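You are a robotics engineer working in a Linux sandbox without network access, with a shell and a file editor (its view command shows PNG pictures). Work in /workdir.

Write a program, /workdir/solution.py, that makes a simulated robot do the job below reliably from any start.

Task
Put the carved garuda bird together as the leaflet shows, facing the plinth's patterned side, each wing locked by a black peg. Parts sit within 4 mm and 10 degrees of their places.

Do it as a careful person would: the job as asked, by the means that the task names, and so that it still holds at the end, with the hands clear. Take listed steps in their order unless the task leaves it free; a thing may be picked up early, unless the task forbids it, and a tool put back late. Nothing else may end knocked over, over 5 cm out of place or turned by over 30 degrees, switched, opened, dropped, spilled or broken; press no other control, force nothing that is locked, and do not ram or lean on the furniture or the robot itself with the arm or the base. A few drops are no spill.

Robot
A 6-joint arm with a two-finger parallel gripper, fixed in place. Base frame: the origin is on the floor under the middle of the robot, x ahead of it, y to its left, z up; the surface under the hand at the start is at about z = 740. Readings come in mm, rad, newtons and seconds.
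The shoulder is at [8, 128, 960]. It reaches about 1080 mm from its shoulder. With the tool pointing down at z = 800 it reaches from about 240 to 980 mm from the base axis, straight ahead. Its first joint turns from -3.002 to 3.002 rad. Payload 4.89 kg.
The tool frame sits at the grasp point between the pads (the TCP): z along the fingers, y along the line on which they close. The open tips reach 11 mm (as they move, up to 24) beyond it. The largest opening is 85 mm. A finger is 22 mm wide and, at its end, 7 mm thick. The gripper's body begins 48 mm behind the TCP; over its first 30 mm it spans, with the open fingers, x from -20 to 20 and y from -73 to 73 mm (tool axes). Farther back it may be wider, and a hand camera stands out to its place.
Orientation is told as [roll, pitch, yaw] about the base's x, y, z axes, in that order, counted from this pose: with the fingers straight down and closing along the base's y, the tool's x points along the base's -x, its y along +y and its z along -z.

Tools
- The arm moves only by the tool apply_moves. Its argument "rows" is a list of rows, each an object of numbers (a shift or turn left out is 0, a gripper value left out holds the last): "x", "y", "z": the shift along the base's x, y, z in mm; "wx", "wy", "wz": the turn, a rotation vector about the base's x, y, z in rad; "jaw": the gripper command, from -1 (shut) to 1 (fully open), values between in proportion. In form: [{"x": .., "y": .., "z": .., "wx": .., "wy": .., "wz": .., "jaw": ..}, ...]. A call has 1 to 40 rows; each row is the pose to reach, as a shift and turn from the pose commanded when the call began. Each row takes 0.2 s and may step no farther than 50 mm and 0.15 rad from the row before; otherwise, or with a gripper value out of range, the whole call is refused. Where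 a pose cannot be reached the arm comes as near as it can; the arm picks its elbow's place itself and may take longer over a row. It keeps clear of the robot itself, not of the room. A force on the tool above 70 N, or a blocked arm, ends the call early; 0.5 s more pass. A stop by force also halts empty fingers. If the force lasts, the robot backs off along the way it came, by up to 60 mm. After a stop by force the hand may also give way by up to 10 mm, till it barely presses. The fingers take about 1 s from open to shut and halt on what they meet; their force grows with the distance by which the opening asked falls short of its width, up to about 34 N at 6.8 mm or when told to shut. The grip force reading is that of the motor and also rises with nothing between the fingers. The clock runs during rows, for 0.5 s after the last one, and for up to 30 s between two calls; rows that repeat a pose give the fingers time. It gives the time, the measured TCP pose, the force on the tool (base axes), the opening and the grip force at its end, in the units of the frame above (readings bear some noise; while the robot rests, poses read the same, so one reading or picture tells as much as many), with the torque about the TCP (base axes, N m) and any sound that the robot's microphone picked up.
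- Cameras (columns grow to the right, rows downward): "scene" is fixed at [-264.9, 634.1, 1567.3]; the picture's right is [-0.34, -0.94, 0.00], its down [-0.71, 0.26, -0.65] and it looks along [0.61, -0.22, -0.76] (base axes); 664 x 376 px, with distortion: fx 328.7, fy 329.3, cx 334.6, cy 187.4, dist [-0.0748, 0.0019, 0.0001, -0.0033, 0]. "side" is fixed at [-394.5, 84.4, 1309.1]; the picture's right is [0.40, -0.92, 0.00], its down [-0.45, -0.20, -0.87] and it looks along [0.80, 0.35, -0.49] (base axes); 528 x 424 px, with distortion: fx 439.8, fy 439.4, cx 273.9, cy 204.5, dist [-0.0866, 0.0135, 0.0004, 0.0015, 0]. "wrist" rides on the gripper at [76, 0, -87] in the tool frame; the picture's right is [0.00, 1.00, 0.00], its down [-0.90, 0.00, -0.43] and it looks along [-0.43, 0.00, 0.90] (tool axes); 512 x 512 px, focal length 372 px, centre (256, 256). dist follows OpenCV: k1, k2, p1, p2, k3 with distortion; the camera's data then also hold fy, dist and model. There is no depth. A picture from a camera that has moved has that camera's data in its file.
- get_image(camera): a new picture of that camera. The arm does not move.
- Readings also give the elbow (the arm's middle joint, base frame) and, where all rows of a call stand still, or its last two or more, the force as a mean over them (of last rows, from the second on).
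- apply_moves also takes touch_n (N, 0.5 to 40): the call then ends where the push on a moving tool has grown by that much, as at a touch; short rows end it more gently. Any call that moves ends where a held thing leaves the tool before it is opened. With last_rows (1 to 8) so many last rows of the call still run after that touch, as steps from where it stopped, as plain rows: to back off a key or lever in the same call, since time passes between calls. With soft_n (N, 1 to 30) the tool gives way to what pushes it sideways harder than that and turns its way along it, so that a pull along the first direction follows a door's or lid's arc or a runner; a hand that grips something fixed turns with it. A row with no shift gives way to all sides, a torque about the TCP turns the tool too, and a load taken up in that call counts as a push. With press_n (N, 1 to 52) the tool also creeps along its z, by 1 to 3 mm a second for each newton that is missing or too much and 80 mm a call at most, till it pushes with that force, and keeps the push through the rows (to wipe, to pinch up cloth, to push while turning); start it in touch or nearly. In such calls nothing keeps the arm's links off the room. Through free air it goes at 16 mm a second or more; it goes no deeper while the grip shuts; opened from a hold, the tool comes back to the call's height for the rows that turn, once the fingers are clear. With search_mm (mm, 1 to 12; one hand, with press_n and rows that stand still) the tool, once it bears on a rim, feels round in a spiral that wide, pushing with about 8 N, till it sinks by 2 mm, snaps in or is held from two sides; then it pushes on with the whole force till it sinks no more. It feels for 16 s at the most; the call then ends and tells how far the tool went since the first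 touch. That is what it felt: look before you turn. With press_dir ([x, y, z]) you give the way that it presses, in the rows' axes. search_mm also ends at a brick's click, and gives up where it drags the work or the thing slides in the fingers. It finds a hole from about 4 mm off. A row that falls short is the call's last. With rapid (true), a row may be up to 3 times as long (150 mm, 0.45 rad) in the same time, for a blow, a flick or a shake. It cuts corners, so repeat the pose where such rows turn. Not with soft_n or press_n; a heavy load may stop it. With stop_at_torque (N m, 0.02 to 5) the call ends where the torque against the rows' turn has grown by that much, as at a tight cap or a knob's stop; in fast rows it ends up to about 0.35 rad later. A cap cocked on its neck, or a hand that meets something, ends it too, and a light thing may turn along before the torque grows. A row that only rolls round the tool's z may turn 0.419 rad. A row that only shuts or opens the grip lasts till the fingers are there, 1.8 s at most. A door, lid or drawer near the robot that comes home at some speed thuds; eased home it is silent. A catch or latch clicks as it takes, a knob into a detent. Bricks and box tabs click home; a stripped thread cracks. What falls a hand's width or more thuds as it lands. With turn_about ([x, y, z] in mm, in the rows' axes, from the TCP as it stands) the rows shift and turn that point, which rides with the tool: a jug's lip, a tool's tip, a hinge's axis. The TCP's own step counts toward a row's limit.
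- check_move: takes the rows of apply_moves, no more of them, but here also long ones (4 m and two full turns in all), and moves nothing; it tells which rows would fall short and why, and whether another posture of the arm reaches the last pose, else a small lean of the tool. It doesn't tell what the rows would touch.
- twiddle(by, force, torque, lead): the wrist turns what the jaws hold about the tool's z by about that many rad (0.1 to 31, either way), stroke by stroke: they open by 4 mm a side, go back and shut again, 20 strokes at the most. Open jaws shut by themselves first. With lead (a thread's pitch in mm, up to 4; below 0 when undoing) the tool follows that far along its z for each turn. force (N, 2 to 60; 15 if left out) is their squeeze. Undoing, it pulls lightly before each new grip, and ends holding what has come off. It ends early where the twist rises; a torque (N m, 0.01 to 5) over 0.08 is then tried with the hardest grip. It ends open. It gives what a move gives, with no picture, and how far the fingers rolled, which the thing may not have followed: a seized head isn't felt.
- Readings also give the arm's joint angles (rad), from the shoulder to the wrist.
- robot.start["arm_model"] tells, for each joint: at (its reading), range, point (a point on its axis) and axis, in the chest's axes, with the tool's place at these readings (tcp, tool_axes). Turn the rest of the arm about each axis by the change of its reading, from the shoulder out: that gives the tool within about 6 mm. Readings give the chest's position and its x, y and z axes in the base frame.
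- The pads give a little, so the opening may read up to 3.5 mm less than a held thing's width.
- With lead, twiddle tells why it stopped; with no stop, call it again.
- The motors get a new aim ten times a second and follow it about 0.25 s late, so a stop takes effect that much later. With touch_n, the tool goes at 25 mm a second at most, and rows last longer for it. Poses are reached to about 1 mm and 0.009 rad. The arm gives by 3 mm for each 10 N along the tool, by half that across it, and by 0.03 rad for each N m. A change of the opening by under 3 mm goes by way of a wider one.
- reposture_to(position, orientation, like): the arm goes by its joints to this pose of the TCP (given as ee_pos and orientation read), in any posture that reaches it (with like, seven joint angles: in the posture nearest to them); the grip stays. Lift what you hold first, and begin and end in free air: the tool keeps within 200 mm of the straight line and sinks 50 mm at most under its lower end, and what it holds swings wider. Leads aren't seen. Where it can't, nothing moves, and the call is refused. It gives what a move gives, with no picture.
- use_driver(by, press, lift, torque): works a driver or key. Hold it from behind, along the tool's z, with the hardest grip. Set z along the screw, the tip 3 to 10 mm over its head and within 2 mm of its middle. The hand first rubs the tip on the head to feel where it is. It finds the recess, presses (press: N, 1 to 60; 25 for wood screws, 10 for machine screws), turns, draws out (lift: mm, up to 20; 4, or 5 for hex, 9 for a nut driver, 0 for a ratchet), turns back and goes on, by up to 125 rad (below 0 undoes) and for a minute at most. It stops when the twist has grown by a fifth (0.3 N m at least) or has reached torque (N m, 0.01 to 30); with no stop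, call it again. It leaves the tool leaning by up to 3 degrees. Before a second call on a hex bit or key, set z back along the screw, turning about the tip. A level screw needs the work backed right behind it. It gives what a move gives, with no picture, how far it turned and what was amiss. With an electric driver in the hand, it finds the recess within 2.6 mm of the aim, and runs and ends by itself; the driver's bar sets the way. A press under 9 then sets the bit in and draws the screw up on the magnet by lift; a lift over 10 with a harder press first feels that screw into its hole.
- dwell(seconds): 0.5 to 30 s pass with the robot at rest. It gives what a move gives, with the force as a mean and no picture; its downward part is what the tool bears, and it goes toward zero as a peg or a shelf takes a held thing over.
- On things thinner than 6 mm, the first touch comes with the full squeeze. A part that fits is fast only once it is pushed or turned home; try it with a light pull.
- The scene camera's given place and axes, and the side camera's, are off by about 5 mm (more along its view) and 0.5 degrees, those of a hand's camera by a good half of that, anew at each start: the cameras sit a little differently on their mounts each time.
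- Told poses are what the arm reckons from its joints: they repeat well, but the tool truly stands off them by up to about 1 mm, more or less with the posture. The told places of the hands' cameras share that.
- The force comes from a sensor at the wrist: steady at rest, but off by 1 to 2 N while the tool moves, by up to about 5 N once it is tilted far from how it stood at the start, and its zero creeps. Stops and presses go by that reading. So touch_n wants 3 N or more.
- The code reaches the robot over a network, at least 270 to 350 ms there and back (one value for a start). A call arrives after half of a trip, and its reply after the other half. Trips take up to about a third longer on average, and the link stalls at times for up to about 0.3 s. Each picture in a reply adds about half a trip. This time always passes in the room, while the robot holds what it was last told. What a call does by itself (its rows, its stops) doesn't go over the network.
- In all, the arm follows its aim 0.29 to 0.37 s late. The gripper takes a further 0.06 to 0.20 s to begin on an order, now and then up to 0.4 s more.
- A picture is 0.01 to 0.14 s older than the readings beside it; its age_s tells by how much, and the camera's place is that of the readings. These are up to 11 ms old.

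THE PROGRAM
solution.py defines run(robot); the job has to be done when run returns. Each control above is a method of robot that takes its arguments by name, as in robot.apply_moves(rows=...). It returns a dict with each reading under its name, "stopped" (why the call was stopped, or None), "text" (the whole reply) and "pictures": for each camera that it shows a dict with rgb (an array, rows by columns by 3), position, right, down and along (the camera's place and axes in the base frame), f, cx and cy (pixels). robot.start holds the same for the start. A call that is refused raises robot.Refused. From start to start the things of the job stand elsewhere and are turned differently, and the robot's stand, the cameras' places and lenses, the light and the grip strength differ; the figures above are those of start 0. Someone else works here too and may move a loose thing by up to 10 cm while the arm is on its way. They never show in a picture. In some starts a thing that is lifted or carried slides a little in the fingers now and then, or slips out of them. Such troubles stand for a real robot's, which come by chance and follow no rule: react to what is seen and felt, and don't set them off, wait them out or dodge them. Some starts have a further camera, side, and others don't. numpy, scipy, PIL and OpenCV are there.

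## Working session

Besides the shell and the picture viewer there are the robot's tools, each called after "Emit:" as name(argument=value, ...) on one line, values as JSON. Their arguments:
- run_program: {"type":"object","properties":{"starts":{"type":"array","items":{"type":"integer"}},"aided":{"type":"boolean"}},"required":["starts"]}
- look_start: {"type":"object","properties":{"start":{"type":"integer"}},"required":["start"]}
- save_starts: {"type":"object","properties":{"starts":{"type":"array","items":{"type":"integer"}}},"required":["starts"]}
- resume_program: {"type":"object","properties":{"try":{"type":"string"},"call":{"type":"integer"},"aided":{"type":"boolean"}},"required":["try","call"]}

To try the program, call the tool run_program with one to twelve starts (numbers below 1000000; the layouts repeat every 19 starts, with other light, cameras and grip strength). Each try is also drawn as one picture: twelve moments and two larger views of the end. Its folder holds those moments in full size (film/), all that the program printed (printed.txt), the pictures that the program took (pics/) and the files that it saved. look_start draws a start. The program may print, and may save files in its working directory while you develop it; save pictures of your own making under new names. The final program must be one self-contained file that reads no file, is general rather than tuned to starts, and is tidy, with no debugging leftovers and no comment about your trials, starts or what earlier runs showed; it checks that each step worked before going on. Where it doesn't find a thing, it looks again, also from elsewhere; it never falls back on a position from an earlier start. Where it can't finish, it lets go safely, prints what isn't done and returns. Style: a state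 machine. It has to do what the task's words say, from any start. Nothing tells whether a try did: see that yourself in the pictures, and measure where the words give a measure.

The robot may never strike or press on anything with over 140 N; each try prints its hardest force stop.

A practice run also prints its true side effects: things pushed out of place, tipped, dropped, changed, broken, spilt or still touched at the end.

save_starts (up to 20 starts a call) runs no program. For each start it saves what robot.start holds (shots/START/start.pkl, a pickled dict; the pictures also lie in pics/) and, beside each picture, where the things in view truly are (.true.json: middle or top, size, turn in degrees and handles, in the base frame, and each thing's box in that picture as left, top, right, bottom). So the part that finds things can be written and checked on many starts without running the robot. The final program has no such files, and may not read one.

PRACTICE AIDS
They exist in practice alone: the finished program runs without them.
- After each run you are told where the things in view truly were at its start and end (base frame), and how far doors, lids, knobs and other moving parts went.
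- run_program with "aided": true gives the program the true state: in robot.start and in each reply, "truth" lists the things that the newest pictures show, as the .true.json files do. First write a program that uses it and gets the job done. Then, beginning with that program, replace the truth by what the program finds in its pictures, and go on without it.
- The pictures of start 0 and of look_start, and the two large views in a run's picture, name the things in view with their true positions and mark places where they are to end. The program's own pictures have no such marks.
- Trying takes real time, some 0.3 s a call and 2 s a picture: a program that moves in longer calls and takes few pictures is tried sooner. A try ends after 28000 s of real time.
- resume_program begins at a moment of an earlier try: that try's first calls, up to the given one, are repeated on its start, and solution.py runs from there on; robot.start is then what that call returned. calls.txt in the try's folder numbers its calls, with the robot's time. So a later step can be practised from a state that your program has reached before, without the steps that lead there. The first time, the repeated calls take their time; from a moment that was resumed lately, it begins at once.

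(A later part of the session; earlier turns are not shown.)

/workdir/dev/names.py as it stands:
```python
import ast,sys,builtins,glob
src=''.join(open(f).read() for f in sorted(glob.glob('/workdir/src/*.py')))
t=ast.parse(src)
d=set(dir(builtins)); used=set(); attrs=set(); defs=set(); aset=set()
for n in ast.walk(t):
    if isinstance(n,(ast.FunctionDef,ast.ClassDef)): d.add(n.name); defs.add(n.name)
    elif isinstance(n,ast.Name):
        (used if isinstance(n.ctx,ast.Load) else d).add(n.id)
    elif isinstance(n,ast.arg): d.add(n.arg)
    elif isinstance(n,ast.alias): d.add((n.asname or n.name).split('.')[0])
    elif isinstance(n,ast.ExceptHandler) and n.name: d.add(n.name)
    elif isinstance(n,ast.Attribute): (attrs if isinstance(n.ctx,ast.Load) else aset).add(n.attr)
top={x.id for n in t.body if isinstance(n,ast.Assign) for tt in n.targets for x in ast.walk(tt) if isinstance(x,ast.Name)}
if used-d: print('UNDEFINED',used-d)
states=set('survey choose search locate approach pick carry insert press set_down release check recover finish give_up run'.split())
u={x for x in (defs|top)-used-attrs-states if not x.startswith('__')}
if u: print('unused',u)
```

View /workdir/tmp/r.png

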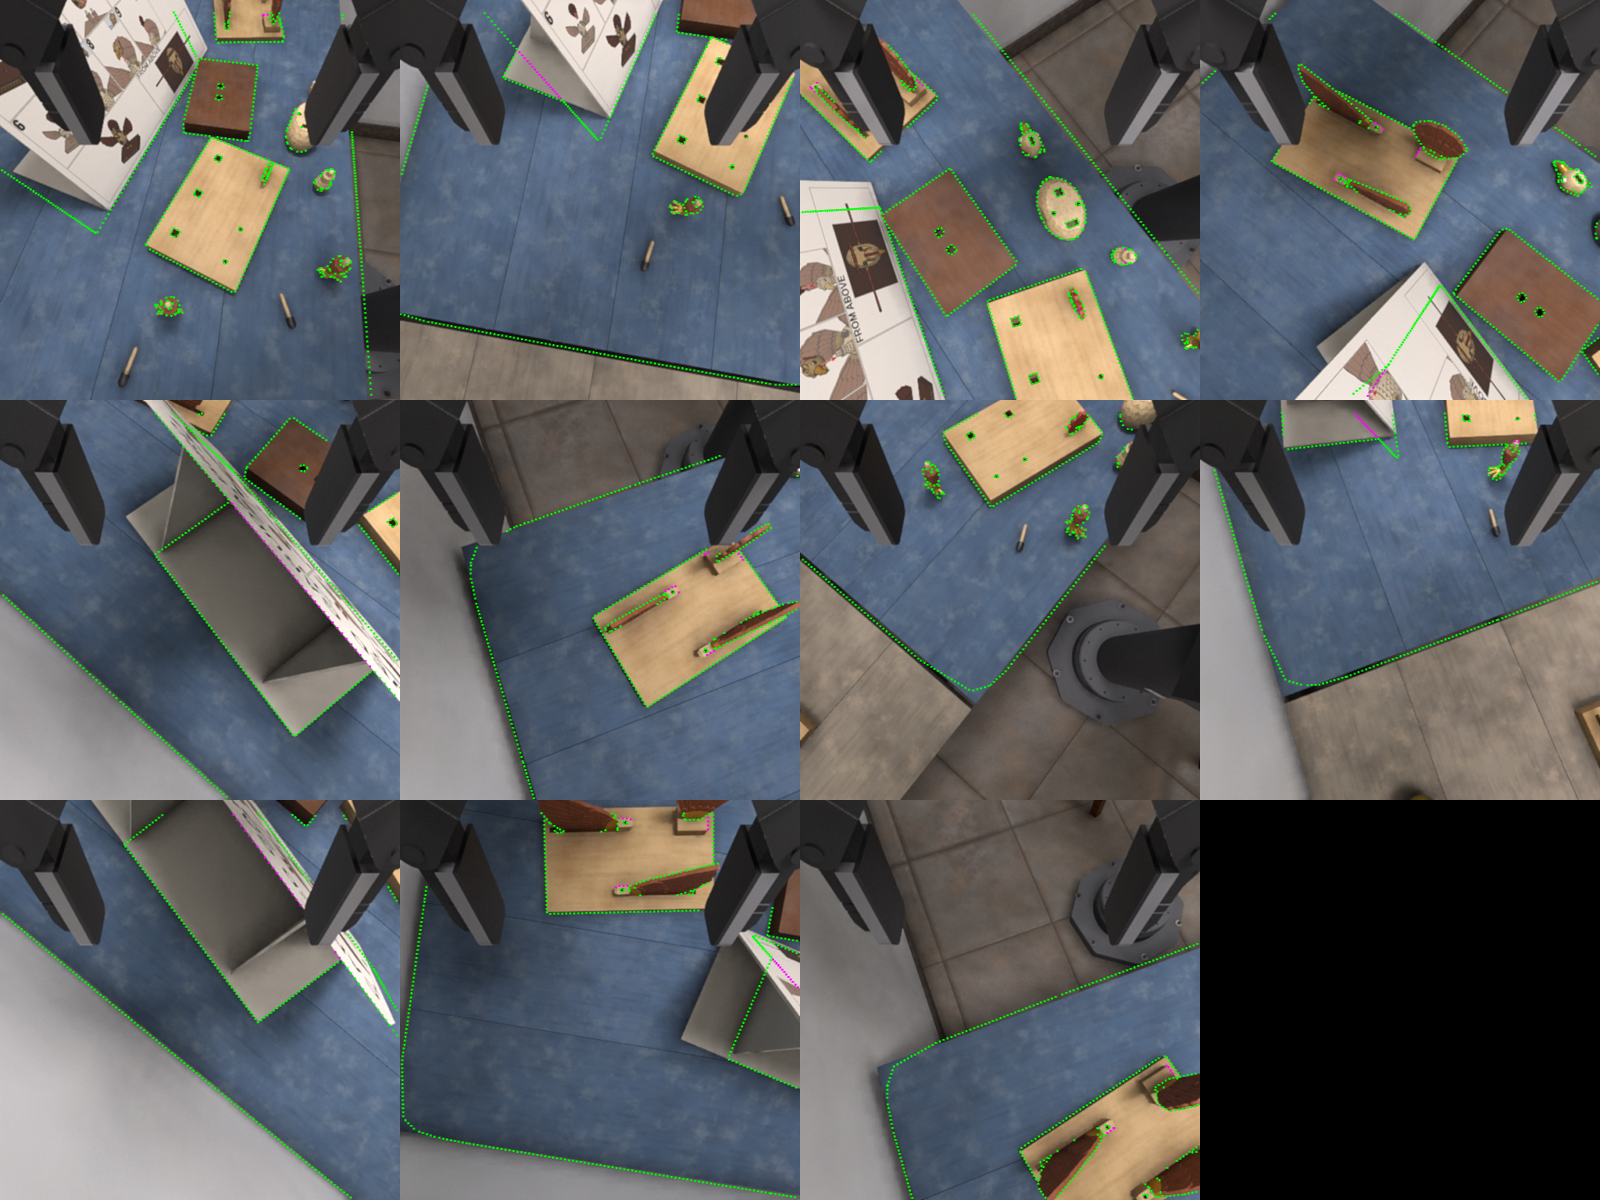

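```bash
cd /workdir && ls src dev && wc -l src/*.py && cat tmp/o2.txt | tail -20 && cat dev/build.sh
```

```text
dev:
base0.py
base1.py
build.sh
cal0.py
cal1.py
e1.py
e2.py
exp6.py
exp7.py
exp8.py
lg
load.py
load0.py
mk16.py
mont.py
names.py
ov.py
oz.py
pfit.py
pshapes.py
sm
sub.py
t1.py
t10.py
t11.py
t12.py
t13.py
t14.py
t15.py
t16.py
t17.py
t18.py
t2.py
t3.py
t4.py
t5.py
t6.py
t7.py
t8.py
t9.py
tools.py
trace.py
vis0.py

src:
a_geometry.py
b_shapes.py
c_parts.py
d_kinematics.py
e_pictures.py
f_finding.py
g_space.py
h_grasps.py
i_arm.py
j_scene.py
k_lookout.py
l_job.py
    92 src/a_geometry.py
   184 src/b_shapes.py
   172 src/c_parts.py
    99 src/d_kinematics.py
   235 src/e_pictures.py
   287 src/f_finding.py
   127 src/g_space.py
   228 src/h_grasps.py
   114 src/i_arm.py
   176 src/j_scene.py
   232 src/k_lookout.py
   330 src/l_job.py
  2276 total
#!/bin/bash
# usage: build.sh [STOP expr] [resume pickle]
cd /workdir
cat src/*.py > solution.py
python3 - "$1" "$2" >> solution.py <<'P'
import sys
print(f'\nSTOP = {sys.argv[1] or "False"!r}\nRESUME = {sys.argv[2] and "/workdir/"+sys.argv[2]!r}')
P
cat dev/trace.py >> solution.py
python3 dev/names.py; python3 -c "import solution" && echo built
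```

```bash
cd /workdir && cat src/a*.py src/b*.py src/c*.py
```

```text
import collections
import copy
import enum
import functools
import itertools

import cv2
import numpy as np
from scipy import ndimage
from scipy.spatial import ConvexHull, KDTree
from scipy.spatial.transform import Rotation

# ----------------------------------------------------------------------------
# Geometry. Poses are 4 x 4 matrices; lengths are in mm and angles in rad.
# ----------------------------------------------------------------------------

EX, EY, EZ = np.eye(3)
DEG = np.pi / 180


def pose(rotation=None, position=(0, 0, 0)):
    out = np.eye(4)
    if rotation is not None:
        out[:3, :3] = rotation
    out[:3, 3] = position
    return out


def shift(x=0.0, y=0.0, z=0.0):
    return pose(None, (x, y, z))


def turn(vector, about=(0, 0, 0)):
    """The turn by a rotation vector about a point."""
    rotation = cv2.Rodrigues(np.asarray(vector, float))[0]
    return pose(rotation, about - rotation @ about)


def inverse(frame):
    return pose(frame[:3, :3].T, -frame[:3, :3].T @ frame[:3, 3])


def apply(frame, points):
    return np.asarray(points, float) @ frame[:3, :3].T + frame[:3, 3]


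def unit(vectors):
    vectors = np.asarray(vectors, float)
    return vectors / np.maximum(np.linalg.norm(vectors, axis=-1, keepdims=True), 1e-12)


def length(vector):
    return float(np.linalg.norm(vector))


def wrap(angle):
    return (angle + np.pi) % (2 * np.pi) - np.pi


def turn_between(start, end):
    """The rotation vector, in base axes, that takes one pose's axes to another's."""
    return Rotation.from_matrix(end[:3, :3] @ start[:3, :3].T).as_rotvec()


def turn_onto(source, target):
    """The shortest rotation vector that takes one direction to another."""
    axis = np.cross(source, target)
    angle = np.arctan2(length(axis), np.dot(source, target))
    if length(axis) < 1e-9:
        axis = np.cross(source, EY if abs(source[1]) < 0.9 else EX)
    return unit(axis) * angle


def blend(start, end, share):
    rotation = turn(turn_between(start, end) * share)[:3, :3] @ start[:3, :3]
    return pose(rotation, start[:3, 3] + share * (end[:3, 3] - start[:3, 3]))


def yaw_of(frame):
    return np.arctan2(frame[1, 0] - frame[0, 1], frame[0, 0] + frame[1, 1])


def tilt_of(frame):
    return np.arccos(np.clip(frame[2, 2], -1, 1))


def upright(position, yaw):
    return shift(*position) @ turn(yaw * EZ)


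def heading(angle):
    return np.array([np.cos(angle), np.sin(angle), 0.0])


# ----------------------------------------------------------------------------
# Shapes: every thing is a set of coloured convex solids with marks on them.
# ----------------------------------------------------------------------------

(BLUE, WOOD, BROWN, RUSSET, RED, GOLD, BLACK, WHITE,
 HOLE, PATTERN, PRINT, ROOM, HAND) = range(13)


class Solid:
    """The convex hull of some points, with its faces and edges."""

    def __init__(self, points, colour):
        points = np.unique(np.round(np.asarray(points, float), 6), axis=0)
        hull = ConvexHull(points)
        _, first, face = np.unique(np.round(hull.equations, 3) + 0.0, axis=0,
                                   return_index=True, return_inverse=True)
        face = face.ravel()
        self.colour = colour
        self.planes = hull.equations[first]
        self.vertices = points[hull.vertices]
        self.triangles, self.normals = points[hull.simplices], hull.equations[:, :3]
        self.low, self.high = points.min(0), points.max(0)
        ends, sides = [], []
        for i, (corners, neighbours) in enumerate(zip(hull.simplices, hull.neighbors)):
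            for k, j in enumerate(neighbours):
                if i < j and face[i] != face[j]:
                    ends.append(points[np.delete(corners, k)])
                    sides.append((face[i], face[j]))
        self.ends, self.sides = np.array(ends), np.array(sides)

    def front(self, eye):
        return self.planes[:, :3] @ eye + self.planes[:, 3] > 1e-6

    def outline(self, eye):
        """The edges that bound the solid as seen from a point."""
        front = self.front(eye)
        return self.ends[front[self.sides[:, 0]] != front[self.sides[:, 1]]]

    def distance(self, points):
        """A lower bound of each point's distance from the solid; below 0 inside."""
        return (points @ self.planes[:, :3].T + self.planes[:, 3]).max(1)


class Mark:
    """A convex patch on a flat face, such as the mouth of a hole."""

    def __init__(self, rim, normal=EZ, colour=HOLE):
        self.colour = colour
        self.vertices = np.asarray(rim, float)
        self.centre = self.vertices.mean(0)
        self.planes = np.r_[normal, -normal @ self.centre - 0.3][None]
        self.ends = np.stack([self.vertices, np.roll(self.vertices, -1, 0)], 1)
        self.triangles = np.insert(self.ends, 2, self.centre, axis=1)
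        self.normals = np.tile(normal, (len(self.ends), 1))

    def front(self, eye):
        return self.planes[:, :3] @ unit(eye - self.centre) > 0.2

    def outline(self, eye):
        return self.ends if self.front(eye).all() else self.ends[:0]


class Shape:
    def __init__(self, solids, marks=()):
        self.solids, self.pieces = list(solids), [*solids, *marks]
        self.vertices = np.vstack([solid.vertices for solid in self.solids])
        self.low, self.high = self.vertices.min(0), self.vertices.max(0)
        self.centre = (self.low + self.high) / 2
        self.radius = np.linalg.norm(self.vertices - self.centre, axis=1).max()

    def exposed(self, points):
        return np.all([solid.distance(points) > -0.05 for solid in self.solids], axis=0)

    @functools.cache
    def skin(self, count):
        """About so many points spread over the surface, with normals, colours and areas."""
        triangles = np.vstack([piece.triangles for piece in self.pieces])
        normals = np.vstack([piece.normals for piece in self.pieces])
        colours = np.concatenate([[piece.colour] * len(piece.normals) for piece in self.pieces])
        spans = triangles[:, 1:] - triangles[:, :1]
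        areas = np.cumsum(np.linalg.norm(np.cross(spans[:, 0], spans[:, 1]), axis=1) / 2)
        index = np.searchsorted(areas, (np.arange(count) + 0.5) * areas[-1] / count)
        shares = np.outer(np.arange(1, count + 1), (0.754878, 0.569840)) % 1
        shares = np.where(shares.sum(1, keepdims=True) > 1, 1 - shares, shares)
        points = triangles[index, 0] + np.einsum('nk,nkd->nd', shares, spans[index])
        keep = self.exposed(points + 0.2 * normals[index])
        return points[keep], normals[index][keep], colours[index][keep], areas[-1] / count

    def cloud(self):
        """Points on the faces and along the edges, close enough to check clearances with."""
        spacing = np.clip(self.radius / 14, 2.5, 12)
        ends = np.vstack([solid.ends for solid in self.solids])
        edges = [np.linspace(a, b, int(length(b - a) / spacing) + 2) for a, b in ends]
        points = np.vstack([self.vertices, *edges, self.skin(int(self.skin(1)[3] / spacing ** 2))[0]])
        return points[np.unique(np.round(points * 2 / spacing), axis=0, return_index=True)[1]]


def ring(radius, z, x=0.0, y=0.0, radius_y=None, count=24):
    angle = np.arange(count) * 2 * np.pi / count
    return np.c_[x + radius * np.cos(angle), y + (radius_y or radius) * np.sin(angle),
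                 np.full(count, z)]


def rectangle(width, depth, z, x=0.0, y=0.0):
    return np.array([(x + i * width / 2, y + j * depth / 2, z)
                     for i, j in ((-1, -1), (1, -1), (1, 1), (-1, 1))])


def block(colour, *layers, x=0.0, y=0.0):
    """A solid through rectangular layers (width, depth, z)."""
    return Solid(np.vstack([rectangle(*layer, x, y) for layer in layers]), colour)


def box(colour, xs, ys, zs):
    return Solid(list(itertools.product(xs, ys, zs)), colour)


def turned(colour, *layers):
    """A solid through round layers (radius, z)."""
    return Solid(np.vstack([ring(*layer) for layer in layers]), colour)


def oval(colour, *layers, half_width=np.inf):
    """A solid through elliptic layers (half width, half depth, z), cut flat at the sides."""
    points = np.vstack([ring(a, z, radius_y=b, count=32) for a, b, z in layers])
    points[:, 0] = np.clip(points[:, 0], -half_width, half_width)
    return Solid(points, colour)


def rod(colour, start, start_radius, end, end_radius):
    """A tapered rod with round ends."""
    ball = np.vstack([ring(np.cos(a), np.sin(a), count=10) for a in np.array([0, 40, 75]) * DEG])
    ball = apply(turn(turn_onto(EZ, unit(np.subtract(end, start)))), ball)
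    return Solid(np.vstack([start - ball * start_radius, end + ball * end_radius]), colour)


def plate(colour, thickness, outline):
    """A flat solid with a convex outline in the x-z plane."""
    return Solid([(x, side * thickness / 2, z) for x, z in outline for side in (-1, 1)], colour)


def prism(colour, width, outline):
    """A solid with a convex outline in the y-z plane."""
    return Solid([(side * width / 2, y, z) for y, z in outline for side in (-1, 1)], colour)


def mirrored(outline):
    return [(-a, b) for a, b in outline]


class Thing:
    """A shape at a pose."""

    def __init__(self, kind, frame, shape=None):
        self.kind, self.pose = kind, frame
        self.shape = shape or SHAPES[kind]

    @property
    def centre(self):
        return apply(self.pose, self.shape.centre)

    @property
    def vertices(self):
        return apply(self.pose, self.shape.vertices)

    @property
    def cloud(self):
        return apply(self.pose, self.shape.cloud)

    def at(self, frame):
        return Thing(self.kind, frame, self.shape)

    def distance(self, points, within=30.0):
        """The least distance of the points from the thing, up to a limit."""
        def near(body, local):
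            return local[((local > body.low - within) & (local < body.high + within)).all(1)]

        points = near(self.shape, apply(inverse(self.pose), points))
        for solid in self.shape.solids if len(points) else ():
            within = solid.distance(near(solid, points)).min(initial=within)
        return within


# ----------------------------------------------------------------------------
# The kit. Each part has z up and its front toward -y, as it sits in the bird.
# ----------------------------------------------------------------------------

TABLE_Z = 740.0
SIDES = (-1, 1)


def tenon(width, depth, height):
    return block(WOOD, (width - 2, depth - 2, 0), (width, depth, 1.2), (width, depth, height))


def plinth_shape():
    holes = [Mark(rectangle(10.6, 10.6, 28, 15 * side, 5)) for side in SIDES]
    pattern = Mark(rectangle(150, 14, -60, 0, 14)[:, [0, 2, 1]], -EY, PATTERN)
    return Shape([block(BROWN, (170, 120, 0), (170, 120, 28))], [*holes, pattern])


def leg_shape():
    toes = [rod(GOLD, (0, 0, 20.6), 3.7, (x, y, 18.7), 1.9)
            for x, y in ((0, -23), (8, -18), (-8, -18), (0, 13))]
    return Shape([tenon(10, 10, 17.4), *toes,
                  turned(GOLD, (7.9, 17.4), (7.9, 17.8), (4.9, 23.4)),
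                  turned(GOLD, (4.9, 23.4), (4.9, 37.6)),
                  turned(RUSSET, (6, 37.6), (9, 45), (11.2, 57), (10, 66.5)),
                  turned(WOOD, (4, 66.5), (4, 78.9), (2.6, 81))])


def body_shape():
    trunk = oval(WOOD, (23.3, 35.7, 0), (27.3, 40.5, 7), (30.2, 44.4, 16), (31.3, 46.7, 30),
                 (29.3, 43.2, 44), (24.1, 36, 56), half_width=28)
    flower = np.vstack([ring(radius, z, y=32.2) for radius, z in ((11, -38), (10.6, -44.8), (4, -47.3))])
    holes = [Mark(rectangle(10.6, 10.6, 56, 0, -20)), Mark(rectangle(16.6, 7.6, 56, 0, 26))]
    for side in SIDES:
        holes += [Mark(ring(2.85, 56, 18 * side, 4, count=16)),
                  Mark(rectangle(12.7, 12.7, 28 * side, 4, 36.4)[:, [2, 0, 1]], side * EX),
                  Mark(ring(4.2, 0, 15 * side, -2, count=16), -EZ)]
    return Shape([trunk, Solid(flower[:, [0, 2, 1]], GOLD)], holes)


def wing_shape():
    """The origin is in the middle of the peg's hole, and the wing's tip toward +x."""
    stub = np.vstack([rectangle(5, 5, -11.8), rectangle(12.1, 12.1, -7), rectangle(12.1, 12.1, 10.4)])
    root = [(27.4, -15.5), (28.6, 0), (24.7, 12), (16.8, 20.3)]
    blade = [(83.2, -14.5), (97.4, 2), (106.7, 16), (115, 44), (108.6, 82.6), (72.3, 61.8), (36.3, 37.8)]
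    return Shape([Solid(stub[:, [2, 0, 1]], WOOD),
                  plate(GOLD, 6.6, [(10.4, -15.7), (10.4, 13.7), *root]),
                  plate(RUSSET, 6.2, root + blade)],
                 [Mark(ring(2.7, 6.05 * side, count=16), side * EZ) for side in SIDES])


def peg_shape():
    return Shape([turned(WOOD, (1.25, 0), (2.55, 2.2), (2.55, 32)),
                  turned(BLACK, (5.85, 32), (5.85, 43), (2.7, 47))])


def tail_shape():
    root = [(11.2, 14), (19.8, 29), (10, 33.5)]
    blade = [(19.8, 29), (34, 54), (37.5, 80), (28.3, 92), (19, 102.6), (0, 109.2)]
    return Shape([tenon(16, 7, 14), plate(GOLD, 6, root + mirrored(root)),
                  plate(RUSSET, 5.4, blade + mirrored(blade))])


def neck_shape():
    return Shape([tenon(10, 10, 13.7), turned(GOLD, (12.4, 13.7), (12.4, 20.1)),
                  turned(WOOD, (12.3, 20.1), (12.3, 22), (8.9, 30)),
                  turned(WOOD, (8.9, 30), (9.3, 44.4)),
                  block(WOOD, (8, 8, 44.4), (8, 8, 54.3), (6.2, 6.2, 56))])


def head_shape():
    solids = [oval(WOOD, (11.1, 14.9, 0), (14.7, 19, 7), (15.85, 20.25, 16), (14.3, 18.3, 25),
                   (10.1, 13.3, 32)),
              rod(GOLD, (0, -17, 18.2), 7.4, (0, -29.2, 18.3), 5.9),
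              rod(GOLD, (0, -29.2, 18.3), 5.7, (0, -36.1, 13.3), 3.9),
              rod(GOLD, (0, -36.1, 13.3), 3.7, (0, -36.7, 6.6), 1.1),
              rod(GOLD, (0, -15, 7), 4.9, (0, -28, 6.2), 2)]
    for side in SIDES:
        solids += [rod(RUSSET, (13.3 * side, 1.9, 14), 4, (12.6 * side, 19.1, 26.1), 1.4),
                   rod(WHITE, (10.1 * side, -8.6, 21.3), 4.7, (11.1 * side, -9.1, 21.3), 4.7)]
    return Shape(solids, [Mark(rectangle(6.6, 14.6, 32)), Mark(rectangle(8.6, 8.6, 0), -EZ)])


def crest_shape():
    root = [(11.2, 11), (8, 16.6), (0, 19.4)]
    outer = [(0, 11), (11.2, 11), (20.7, 27.9), (15.8, 30.7)]
    inner = [(0, 11), (15.8, 30.7), (12.5, 40), (6.7, 39.8)]
    middle = [(0, 11), (6.7, 39.8), (0, 45.5), (-6.7, 39.8)]
    feathers = [outer, inner, middle, mirrored(inner), mirrored(outer)]
    return Shape([tenon(14, 6, 11), plate(GOLD, 6.5, root + mirrored(root)),
                  *[plate(RED, 6.2, feather) for feather in feathers]])


def leg_holder_shape():
    holes = [Mark(rectangle(11.2, 11.2, 22, x, 42.5)) for x in (-75, 0, 75)]
    holes += [Mark(ring(3, 22, x, -42.5, count=12)) for x in (-80, -25)]
    return Shape([block(WOOD, (220, 145, 0), (220, 145, 22))],
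                 [*holes, Mark(rectangle(15, 7, 22, 75, -42.5))])


def wing_holder_shape():
    slots = [Mark(rectangle(105, 8.4, 12, 57, -45)), Mark(rectangle(105, 8.4, 12, -42, 50)),
             Mark(rectangle(17, 8, 26, -90, -50))]
    return Shape([block(WOOD, (250, 150, 0), (250, 150, 12)),
                  block(WOOD, (44, 36, 12), (44, 36, 26), x=-90, y=-50)], slots)


def leaflet_shape():
    return Shape([prism(PRINT, 420, [(-96, 0), (-93, 0), (52, 265), (55, 263)]),
                  prism(PRINT, 340, [(-90, 0), (96, 0), (-90, 2), (96, 2)])])


SHAPES = {'plinth': plinth_shape(), 'leg': leg_shape(), 'body': body_shape(),
          'wing': wing_shape(), 'peg': peg_shape(), 'tail': tail_shape(), 'neck': neck_shape(),
          'head': head_shape(), 'crest': crest_shape(), 'leg holder': leg_holder_shape(),
          'wing holder': wing_holder_shape(), 'leaflet': leaflet_shape()}
FURNITURE = ('plinth', 'wing holder', 'leg holder', 'leaflet')
PARTS = ('wing', 'wing', 'tail', 'body', 'head', 'leg', 'leg', 'neck', 'crest', 'peg', 'peg')
SYMMETRY = {'peg': 36, 'tail': 2, 'neck': 4, 'crest': 2}
TWISTING = ('leg', 'neck', 'head')
HEIGHT_IN_HOLDER = {'wing': 20.0, 'tail': 12.0, 'crest': 11.0}

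# The holders' slots: for which part, where, and how it is turned there.
SLOTS = {'wing holder': (('wing', 12, 50, np.pi), ('wing', 8, -45, 0), ('tail', -90, -49, 0)),
         'leg holder': (('crest', 75, -43, 0),)}


def same_poses(kind, frame):
    """All the poses in which a part is just the same as in this one."""
    count = SYMMETRY.get(kind, 1)
    return [frame @ turn(2 * np.pi * k / count * EZ) for k in range(count)]


def nearest_same(kind, frame, other):
    return max(same_poses(kind, frame), key=lambda same: (same * other)[:3, :3].sum())


class Place:
    """Where a part sits in its parent, which way it goes in, and how deep."""

    def __init__(self, name, parent, seat, depth, way=-EZ, tip=(0, 0, 0)):
        self.name, self.kind, self.parent = name, name.split()[-1], parent
        self.seat, self.depth, self.way, self.tip = seat, depth, way, np.array(tip, float)

    def drawn_out(self, frame, distance):
        return frame @ shift(*-self.way * distance)

    def misfit(self, frame, goal):
        """How far a part is short of its goal, how far beside its way there, and how skew."""
        goal = nearest_same(self.kind, goal, frame)
        offset = self.tip - apply(inverse(goal) @ frame, self.tip)
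        gap = offset @ self.way
        skew = inverse(goal) @ frame
        angle = tilt_of(skew) if self.kind == 'peg' else length(turn_between(goal, frame))
        return gap, length(offset - gap * self.way), angle


# The leaflet's steps, in their order.
PLACES = {place.name: place for place in (
    Place('left leg', 'plinth', shift(15, 5, 11), 17),
    Place('right leg', 'plinth', shift(-15, 5, 11), 17),
    Place('body', 'plinth', shift(0, 7, 77.7), 14.3),
    Place('left wing', 'body', upright((18, 4, 36.4), 0), 22, -EX, (-12, 0, 0)),
    Place('right wing', 'body', upright((-18, 4, 36.4), np.pi), 22, -EX, (-12, 0, 0)),
    Place('left peg', 'body', shift(18, 4, 24), 32),
    Place('right peg', 'body', shift(-18, 4, 24), 32),
    Place('tail', 'body', shift(0, 26, 42), 14),
    Place('neck', 'body', shift(0, -20, 43.2), 12.8),
    Place('head', 'neck', shift(0, 0, 44.4), 11.6),
    Place('crest', 'head', upright((0, 0, 21), np.pi / 2), 11))}
```

```bash
cd /workdir && cat src/d*.py src/e*.py
```

```text
# ----------------------------------------------------------------------------
# The robot's own build.
# ----------------------------------------------------------------------------

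BASE = np.array([60.0, 0.0, 960.0])
UPPER_ARM, FOREARM, WRIST_SIDE, WRIST_DROP, TOOL_LENGTH = 425.0, 392.0, 134.0, 100.0, 242.0
JOINT_LOW = np.array([-2.9, -1.6, 0.25, -1.1, 0.35, -3.02])
JOINT_HIGH = np.array([2.9, 1.9, 2.72, 4.7, 2.8, 3.02])
# By the first joint's angle: how far the upper arm can lean back before it meets the stand.
LEAST_LIFT = ((0, 0.5, 0.75, 1.0, 1.5, 2.0, 2.9), (-0.7, -0.5, -0.31, -0.24, -0.16, 0.03, 0.5))
FLANGE = pose([[-1, 0, 0], [0, 0, 1], [0, 1, 0]], (0, TOOL_LENGTH, 0))
DOWN = pose(np.diag([-1.0, 1.0, -1.0]))
CAMERA_MOUNT = shift(76.25, 0, -86.85) @ turn(-0.445 * EY) @ turn(90 * DEG * EZ)
WIDE_OPEN = 85
STAND = Thing('stand', np.eye(4), Shape([box(HAND, (-250, 150), (-100, 100), (810, 862))]))


def finger_tip(opening):
    """How far the finger tips reach beyond the TCP."""
    return np.sqrt(57.15 ** 2 - (opening / 2 - 4.9) ** 2) - 32.5


@functools.cache
def hand_shape(opening):
    """The gripper and its camera in the tool's frame."""
    pad, tip = opening / 2, finger_tip(opening)
    links = [(22, [(pad, tip), (pad + 7, tip), (pad + 7, tip - 38), (pad, tip - 38)]),
             (15, [(pad + 6, tip - 5), (pad + 11, tip - 5), (pad + 13, tip - 11),
                   (pad + 13, tip - 44), (pad + 6, tip - 44)]),
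             (27, [(pad + 3, tip - 41), (pad + 29, tip - 44), (pad + 32, tip - 50), (pad + 3, tip - 54)]),
             (39, [(pad + 2, tip - 52), (pad + 13, tip - 50), (20, -80), (7, -77)]),
             (27, [(pad + 31, tip - 47), (pad + 19, tip - 52), (30, -83),
                   (61 + pad / 5, -58 - pad * 0.68)])]
    fingers = [prism(HAND, width, side) for width, outline in links
               for side in (outline, mirrored(outline))]
    housing = apply(CAMERA_MOUNT, np.vstack([rectangle(44, 44, -2), rectangle(44, 44, -36)]))
    return Shape([*fingers, block(HAND, (40, 76, -50), (40, 76, -78)),
                  turned(HAND, (40, -72), (46, -150), (46, -230)),
                  box(HAND, (-60, 0), (-20, 20), (-190, -100)),
                  Solid(np.vstack([housing, rectangle(10, 24, -145, 35)]), HAND)])


def hand_at(tool, opening):
    return Thing('hand', tool, hand_shape(round(opening)))


def arm_frames(joints):
    """The frames at the elbow, at the forearm's end, in the wrist and at the TCP."""
    elbow = shift(*BASE) @ turn(joints[0] * EZ) @ turn(joints[1] * EY) @ shift(z=UPPER_ARM)
    forearm = elbow @ turn(joints[2] * EY) @ shift(z=FOREARM) @ turn(-joints[3] * EY)
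    wrist = forearm @ shift(WRIST_DROP, WRIST_SIDE) @ turn(-joints[4] * EX)
    return elbow, forearm, wrist, wrist @ turn(joints[5] * EY) @ FLANGE


def joints_for(tool):
    """The joint angles, elbow up, that reach a pose of the tool; None if there are none."""
    wrist = tool[:3, 3] - TOOL_LENGTH * tool[:3, 2] - BASE
    radius = length(wrist[:2])
    if radius < WRIST_SIDE + 50:
        return None
    pan = np.arctan2(wrist[1], wrist[0]) - np.arcsin(WRIST_SIDE / radius)
    back = turn(-pan * EZ)
    wrist, axis = apply(back, wrist), apply(back, tool[:3, 2])
    bend, pitch = np.arccos(np.clip(axis[1], -1, 1)), np.arctan2(-axis[0], -axis[2])
    x, z = wrist[0] - WRIST_DROP * np.cos(pitch), wrist[2] + WRIST_DROP * np.sin(pitch)
    cosine = (x * x + z * z - UPPER_ARM ** 2 - FOREARM ** 2) / (2 * UPPER_ARM * FOREARM)
    if abs(cosine) > 1:
        return None
    elbow = np.arccos(cosine)
    lift = np.arctan2(x, z) - np.arctan2(FOREARM * np.sin(elbow), UPPER_ARM + FOREARM * cosine)
    if lift < np.interp(pan, *LEAST_LIFT):
        return None
    rest = turn(bend * EX) @ turn(-pitch * EY) @ back @ tool @ inverse(FLANGE)
    joints = np.array([pan, lift, elbow, lift + elbow - pitch, bend,
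                       np.arctan2(rest[0, 2], rest[0, 0])])
    return joints if ((joints > JOINT_LOW) & (joints < JOINT_HIGH)).all() else None


def arm_links(joints):
    """The middle lines of the shoulder and upper arm, the forearm, and the wrist's links."""
    elbow, forearm, wrist, _ = arm_frames(joints)
    shoulder = apply(elbow, [(0, 0, -UPPER_ARM), (0, 150, -UPPER_ARM), (0, 138, 0)])
    return np.array([(BASE - 100 * EZ, BASE), shoulder[:2], shoulder[1:],
                     (elbow[:3, 3], forearm[:3, 3]),
                     apply(forearm, [(0, -20, 0), (0, WRIST_SIDE, 0)]),
                     apply(forearm, [(-25, WRIST_SIDE, 0), (WRIST_DROP, WRIST_SIDE, 0)]),
                     apply(wrist, [(0, -25, 0), (0, 30, 0)])])


def distance_to_lines(points, lines):
    """The least distance between some points and some straight pieces of line."""
    least = np.inf
    for start, end in lines:
        span, offsets = end - start, points - start
        shares = np.clip(offsets @ span / (span @ span), 0, 1)
        least = ((offsets - shares[:, None] * span) ** 2).sum(1).min(initial=least)
    return np.sqrt(least)


# ----------------------------------------------------------------------------
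# Pictures, and what they should show.
# ----------------------------------------------------------------------------

# Each paint runs along a line in the plane of log(red / green) and log(blue / green).
PAINTS = np.array([[(-0.15, 0.14), (-0.28, 0.26)], [(0.14, -0.26), (0.27, -0.47)],
                   [(0.29, -0.20), (0.40, -0.38)], [(0.43, -0.21), (0.64, -0.54)],
                   [(0.50, -0.02), (1.10, -0.13)], [(0.20, -0.63), (0.40, -1.30)],
                   [(0.00, 0.01), (0.07, -0.08)]])
TABLE_HUE = np.array([-0.17, 0.17])
HUE_STEP = 0.012


def ramp(values, zero, one):
    return np.clip((values - zero) / (one - zero), 0, 1)


def hues_of(rgb):
    logs = np.log(cv2.GaussianBlur(rgb.astype(np.float32), (0, 0), 0.7) + 4)
    return logs[..., ::2] - logs[..., 1:2]


def colour_cast(rgb):
    """How far the camera shifts hues, judged by the blue table."""
    hues = hues_of(rgb)
    blue = hues[(hues[..., 1] - hues[..., 0] > 0.15) & (rgb[..., 1] > 50)]
    return np.median(blue, axis=0) - TABLE_HUE if len(blue) > 2000 else np.zeros(2)


@functools.cache
def paint_table():
    """For a grid of hues, how likely each paint is."""
    steps = (np.arange(256) - 127.5) * HUE_STEP
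    hues = np.stack(np.meshgrid(steps, steps, indexing='ij'), -1)[:, :, None] - PAINTS[:, 0]
    spans = PAINTS[:, 1] - PAINTS[:, 0]
    along = np.clip((hues * spans).sum(-1) / (spans ** 2).sum(-1), 0, 1)
    squares = ((hues - along[..., None] * spans) ** 2).sum(-1)
    weights = (1 + squares / 0.12 ** 2) ** -3.0
    return (weights / weights.sum(-1, keepdims=True)).astype(np.float32)


def colour_maps(rgb, cast):
    """For each pixel, from 0 to 255, how well it suits each colour of the shapes."""
    hues = hues_of(rgb) - cast
    index = np.clip(hues / HUE_STEP + 128, 0, 255).astype(int)
    *paints, grey = np.moveaxis(paint_table()[index[..., 0], index[..., 1]], -1, 0)
    light = cv2.GaussianBlur(rgb[..., 0].astype(np.float32), (0, 0), 0.7)
    around = cv2.morphologyEx(light, cv2.MORPH_CLOSE, np.ones((45, 45), np.uint8))
    # Red and black take on some of the hue of wood nearby; in full light, wood is nearly white.
    paints[RED] = paints[RED] + paints[RUSSET] * ramp(hues[..., 0], 0.5, 0.72)
    warmth = hues[..., 0] - hues[..., 1]
    tinted = paints[WOOD] * ramp(warmth, 0.62, 0.42) * ramp(light / (around + 1), 0.5, 0.35)
    paints[WOOD] = paints[WOOD] - tinted + grey * ramp(light, 210, 235) * ramp(warmth, 0.03, 0.12)
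    grey = grey + tinted
    white, other = grey * ramp(light, 80, 120), 0.7 * (1 - paints[BLUE])
    maps = [*paints, grey * ramp(light, 130, 80), white,
            ramp(light / (around + 1), 0.8, 0.55) * (1 - paints[BLUE]),
            paints[BROWN] + paints[WOOD] + paints[GOLD],
            other + 0.3 * white, other, np.ones_like(light)]
    return (np.stack(maps, -1) * 255).astype(np.uint8).reshape(-1, len(maps))


class View:
    """A picture by the hand's camera, with the pose that it was taken from."""

    def __init__(self, picture, opening, mount, cast):
        self.rgb = picture['rgb']
        self.height, self.width = self.rgb.shape[:2]
        self.focal, self.middle = picture['f'], np.array([picture['cx'], picture['cy']]) - 0.5
        axes = Rotation.from_matrix(np.c_[picture['right'], picture['down'], picture['along']])
        self.tool = pose(axes.as_matrix(), picture['position']) @ inverse(CAMERA_MOUNT)
        self.hand = hand_at(self.tool, opening)
        self.pose = self.tool @ mount
        self.maps = colour_maps(self.rgb, cast)

    @property
    def eye(self):
        return self.pose[:3, 3]

    def local(self, points):
        return (points - self.eye) @ self.pose[:3, :3]

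    def pixels(self, local):
        return local[..., :2] / np.maximum(local[..., 2:], 1) * self.focal + self.middle

    def project(self, points):
        return self.pixels(self.local(points))

    def index(self, pixels):
        """The nearest pixels' numbers; 0, a pixel that is never used, if out of the picture."""
        column, row = np.moveaxis((pixels + 0.5).astype(np.int32), -1, 0)
        inside = (column > 0) & (column < self.width) & (row > 0) & (row < self.height)
        return (row * self.width + column) * inside

    def suits(self, index, colours):
        return self.maps.take(index * self.maps.shape[1] + colours) * np.float32(1 / 255)

    def grain(self):
        """For each pixel, how clear an edge it lies on, as a vector at twice the edge's angle."""
        logs = np.log(cv2.GaussianBlur(self.rgb.astype(np.float32), (0, 0), 0.8) + 25)
        down, right = np.gradient(logs, axis=(0, 1))
        doubled = np.stack([right ** 2 - down ** 2, 2 * right * down], -1).sum(2)
        slope = np.sqrt(np.linalg.norm(doubled, axis=-1)) + 1e-6
        return doubled / (slope * (cv2.GaussianBlur(slope, (0, 0), 2.2) + 0.02))[..., None]

    def sample(self, pixels):
        return cv2.remap(self.rgb, pixels.astype(np.float32), None, cv2.INTER_CUBIC,
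                         borderMode=cv2.BORDER_REPLICATE).astype(np.float32)


class Canvas:
    """What a view shows if some things are where they are thought to be."""

    NEAREST = 5.0

    def __init__(self, view, things):
        self.view = view
        self.depth = np.full((view.height, view.width), 1e4, np.float32)
        self.colour = np.full(self.depth.shape, ROOM, np.uint8)
        self.draw(view.hand)
        self.depth = cv2.erode(self.depth, np.ones((5, 5), np.uint8))
        self.depth[0, 0] = -1e4
        self.colour[self.depth < 1e4] = HAND
        for thing in things:
            self.draw(thing)

    def plus(self, thing):
        canvas = copy.copy(self)
        canvas.depth, canvas.colour = self.depth.copy(), self.colour.copy()
        canvas.draw(thing)
        return canvas

    def draw(self, thing):
        view = self.view
        frame = inverse(view.pose) @ thing.pose
        eye = inverse(frame)[:3, 3]
        for piece in thing.shape.pieces:
            rows, columns = self.covered(apply(frame, piece.ends))
            planes = piece.planes[piece.front(eye)]
            if len(rows) and len(planes):
                slopes = -planes[:, :3] @ frame[:3, :3].T / (planes @ np.r_[eye, 1])[:, None]
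                rays = (np.array([columns, rows]) - view.middle[:, None]) / view.focal
                nearness = (slopes[:, :2] @ rays + slopes[:, 2:]).min(0)
                depth = 1 / np.maximum(nearness, 1 / apply(frame, piece.vertices)[:, 2].max())
                seen = depth < self.depth[rows, columns]
                self.depth[rows[seen], columns[seen]] = depth[seen]
                self.colour[rows[seen], columns[seen]] = piece.colour

    def covered(self, ends):
        """The rows and columns of the pixels within a convex piece, given its edges."""
        ahead = ends[..., 2] > self.NEAREST
        a, b = np.moveaxis(ends[ahead[:, 0] != ahead[:, 1]], 1, 0)
        cuts = a + (b - a) * (self.NEAREST - a[:, 2:]) / (b - a)[:, 2:]
        corners = self.view.pixels(np.vstack([ends[ahead], cuts]))
        low = np.maximum(corners.min(0, initial=1e6), 0).astype(int)
        size = np.minimum(corners.max(0, initial=-2) + 2, self.depth.shape[::-1]).astype(int) - low
        if size.min() <= 0:
            return (), ()
        mask = np.zeros(size[::-1], np.uint8)
        cv2.fillConvexPoly(mask, cv2.convexHull(((corners - low) * 8).astype(np.int32)), 1, shift=3)
        return rows + low[1], columns + low[0]

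    def surplus(self, index, colours):
        """By how much some colours suit some pixels better than those drawn there."""
        return self.view.suits(index, colours) - self.view.suits(index, self.colour.take(index))

    def shows(self, local, slack=4.0):
        """The pixel numbers of points in the camera's axes, and whether each can be seen."""
        index = self.view.index(self.view.pixels(local))
        return index, self.depth.take(index) > local[..., 2] - slack


class Outline:
    """Points along the edges by which a thing stands out in a view."""

    def __init__(self, thing, backdrop, spacing=3.0):
        self.view = view = backdrop.view
        eye = apply(inverse(thing.pose), view.eye)
        edges = [piece.outline(eye) for piece in thing.shape.pieces]
        counts = [len(ends) for ends in edges]
        colours = np.repeat([piece.colour for piece in thing.shape.pieces], counts)
        hubs = np.repeat([piece.vertices.mean(0) for piece in thing.shape.pieces], counts, axis=0)
        ends, hubs = apply(thing.pose, np.vstack(edges)), apply(thing.pose, hubs)
        spans = np.diff(view.project(ends), axis=1)[:, 0]
        lengths = np.minimum(np.linalg.norm(spans, axis=1), view.width)
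        stations = np.arange(spacing / 2, lengths.sum(), spacing)
        edge = np.searchsorted(np.cumsum(lengths), stations)
        share = ((np.cumsum(lengths)[edge] - stations) / lengths[edge])[:, None]
        points = ends[edge, 0] * share + ends[edge, 1] * (1 - share)
        local = view.local(points)
        pixels, depth = view.pixels(local), local[:, 2]
        normals = unit(spans[edge, ::-1] * (1, -1))
        normals *= np.sign(((pixels - view.project(hubs[edge])) * normals).sum(1))[:, None]

        canvas = backdrop.plus(thing)
        inner, outer = view.index(pixels - 1.5 * normals), view.index(pixels + 2 * normals)
        inside, outside = canvas.colour.take(inner), canvas.colour.take(outer)
        behind = canvas.depth.take(outer) - depth
        slack = 1 + 4 * depth / view.focal
        keep = ((inside == colours[edge]) & (outside != HAND) & (behind > -slack)
                & ((inside != outside) | (behind > 2 * slack)))
        self.points, self.pixels, self.normals = points[keep], pixels[keep], normals[keep]
        self.inside, self.outside = inside[keep], outside[keep]

    def measure(self, reach):
        """How many pixels farther out the picture has each edge, and how sure that is."""
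        view, count = self.view, len(self.points)
        if not count:
            return np.zeros(0), np.zeros(0)
        steps = np.arange(-reach - 3, reach + 3.1, 0.5)
        line = self.pixels[:, None] + self.normals[:, None] * steps[:, None]
        along = (self.normals[:, ::-1] * (1, -1))[:, None]
        shades = sum(view.sample(line + k * along) for k in (-1, 0, 1)) / 3
        slope = np.linalg.norm(ndimage.gaussian_filter1d(shades, 1.2, axis=1, order=1), axis=2)
        index = view.index(line)
        lead = view.suits(index, self.inside[:, None]) - view.suits(index, self.outside[:, None])
        change = ramp(np.roll(lead, 5, axis=1) - np.roll(lead, -5, axis=1), 0.1, 0.8)
        change[self.inside == self.outside] = 0.3 if reach < 4 else 0.0
        peaks = (slope >= np.roll(slope, 1, axis=1)) & (slope > np.roll(slope, -1, axis=1))
        sure = peaks * change * ramp(slope, 1, 4) * (np.abs(steps) <= reach)
        best = (sure * np.sqrt(slope) * np.exp(-0.5 * (steps / reach) ** 2)).argmax(1)
        before, peak, after = (slope[np.arange(count), best + k] for k in (-1, 0, 1))
        fine = 0.25 * (before - after) / np.minimum(before - 2 * peak + after, -1e-6)
        return steps[best] + np.clip(fine, -0.5, 0.5), sure[np.arange(count), best]

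    def rates(self, pivot):
        """Pixels that each edge moves outward for a shift, and for a turn about the pivot."""
        local = self.view.local(self.points)
        inward = (self.normals * local[:, :2]).sum(1) / local[:, 2]
        rate = np.c_[self.normals, -inward] * self.view.focal / local[:, 2:]
        rate = rate @ self.view.pose[:3, :3].T
        return np.c_[rate, np.cross(self.points - pivot, rate)]
```

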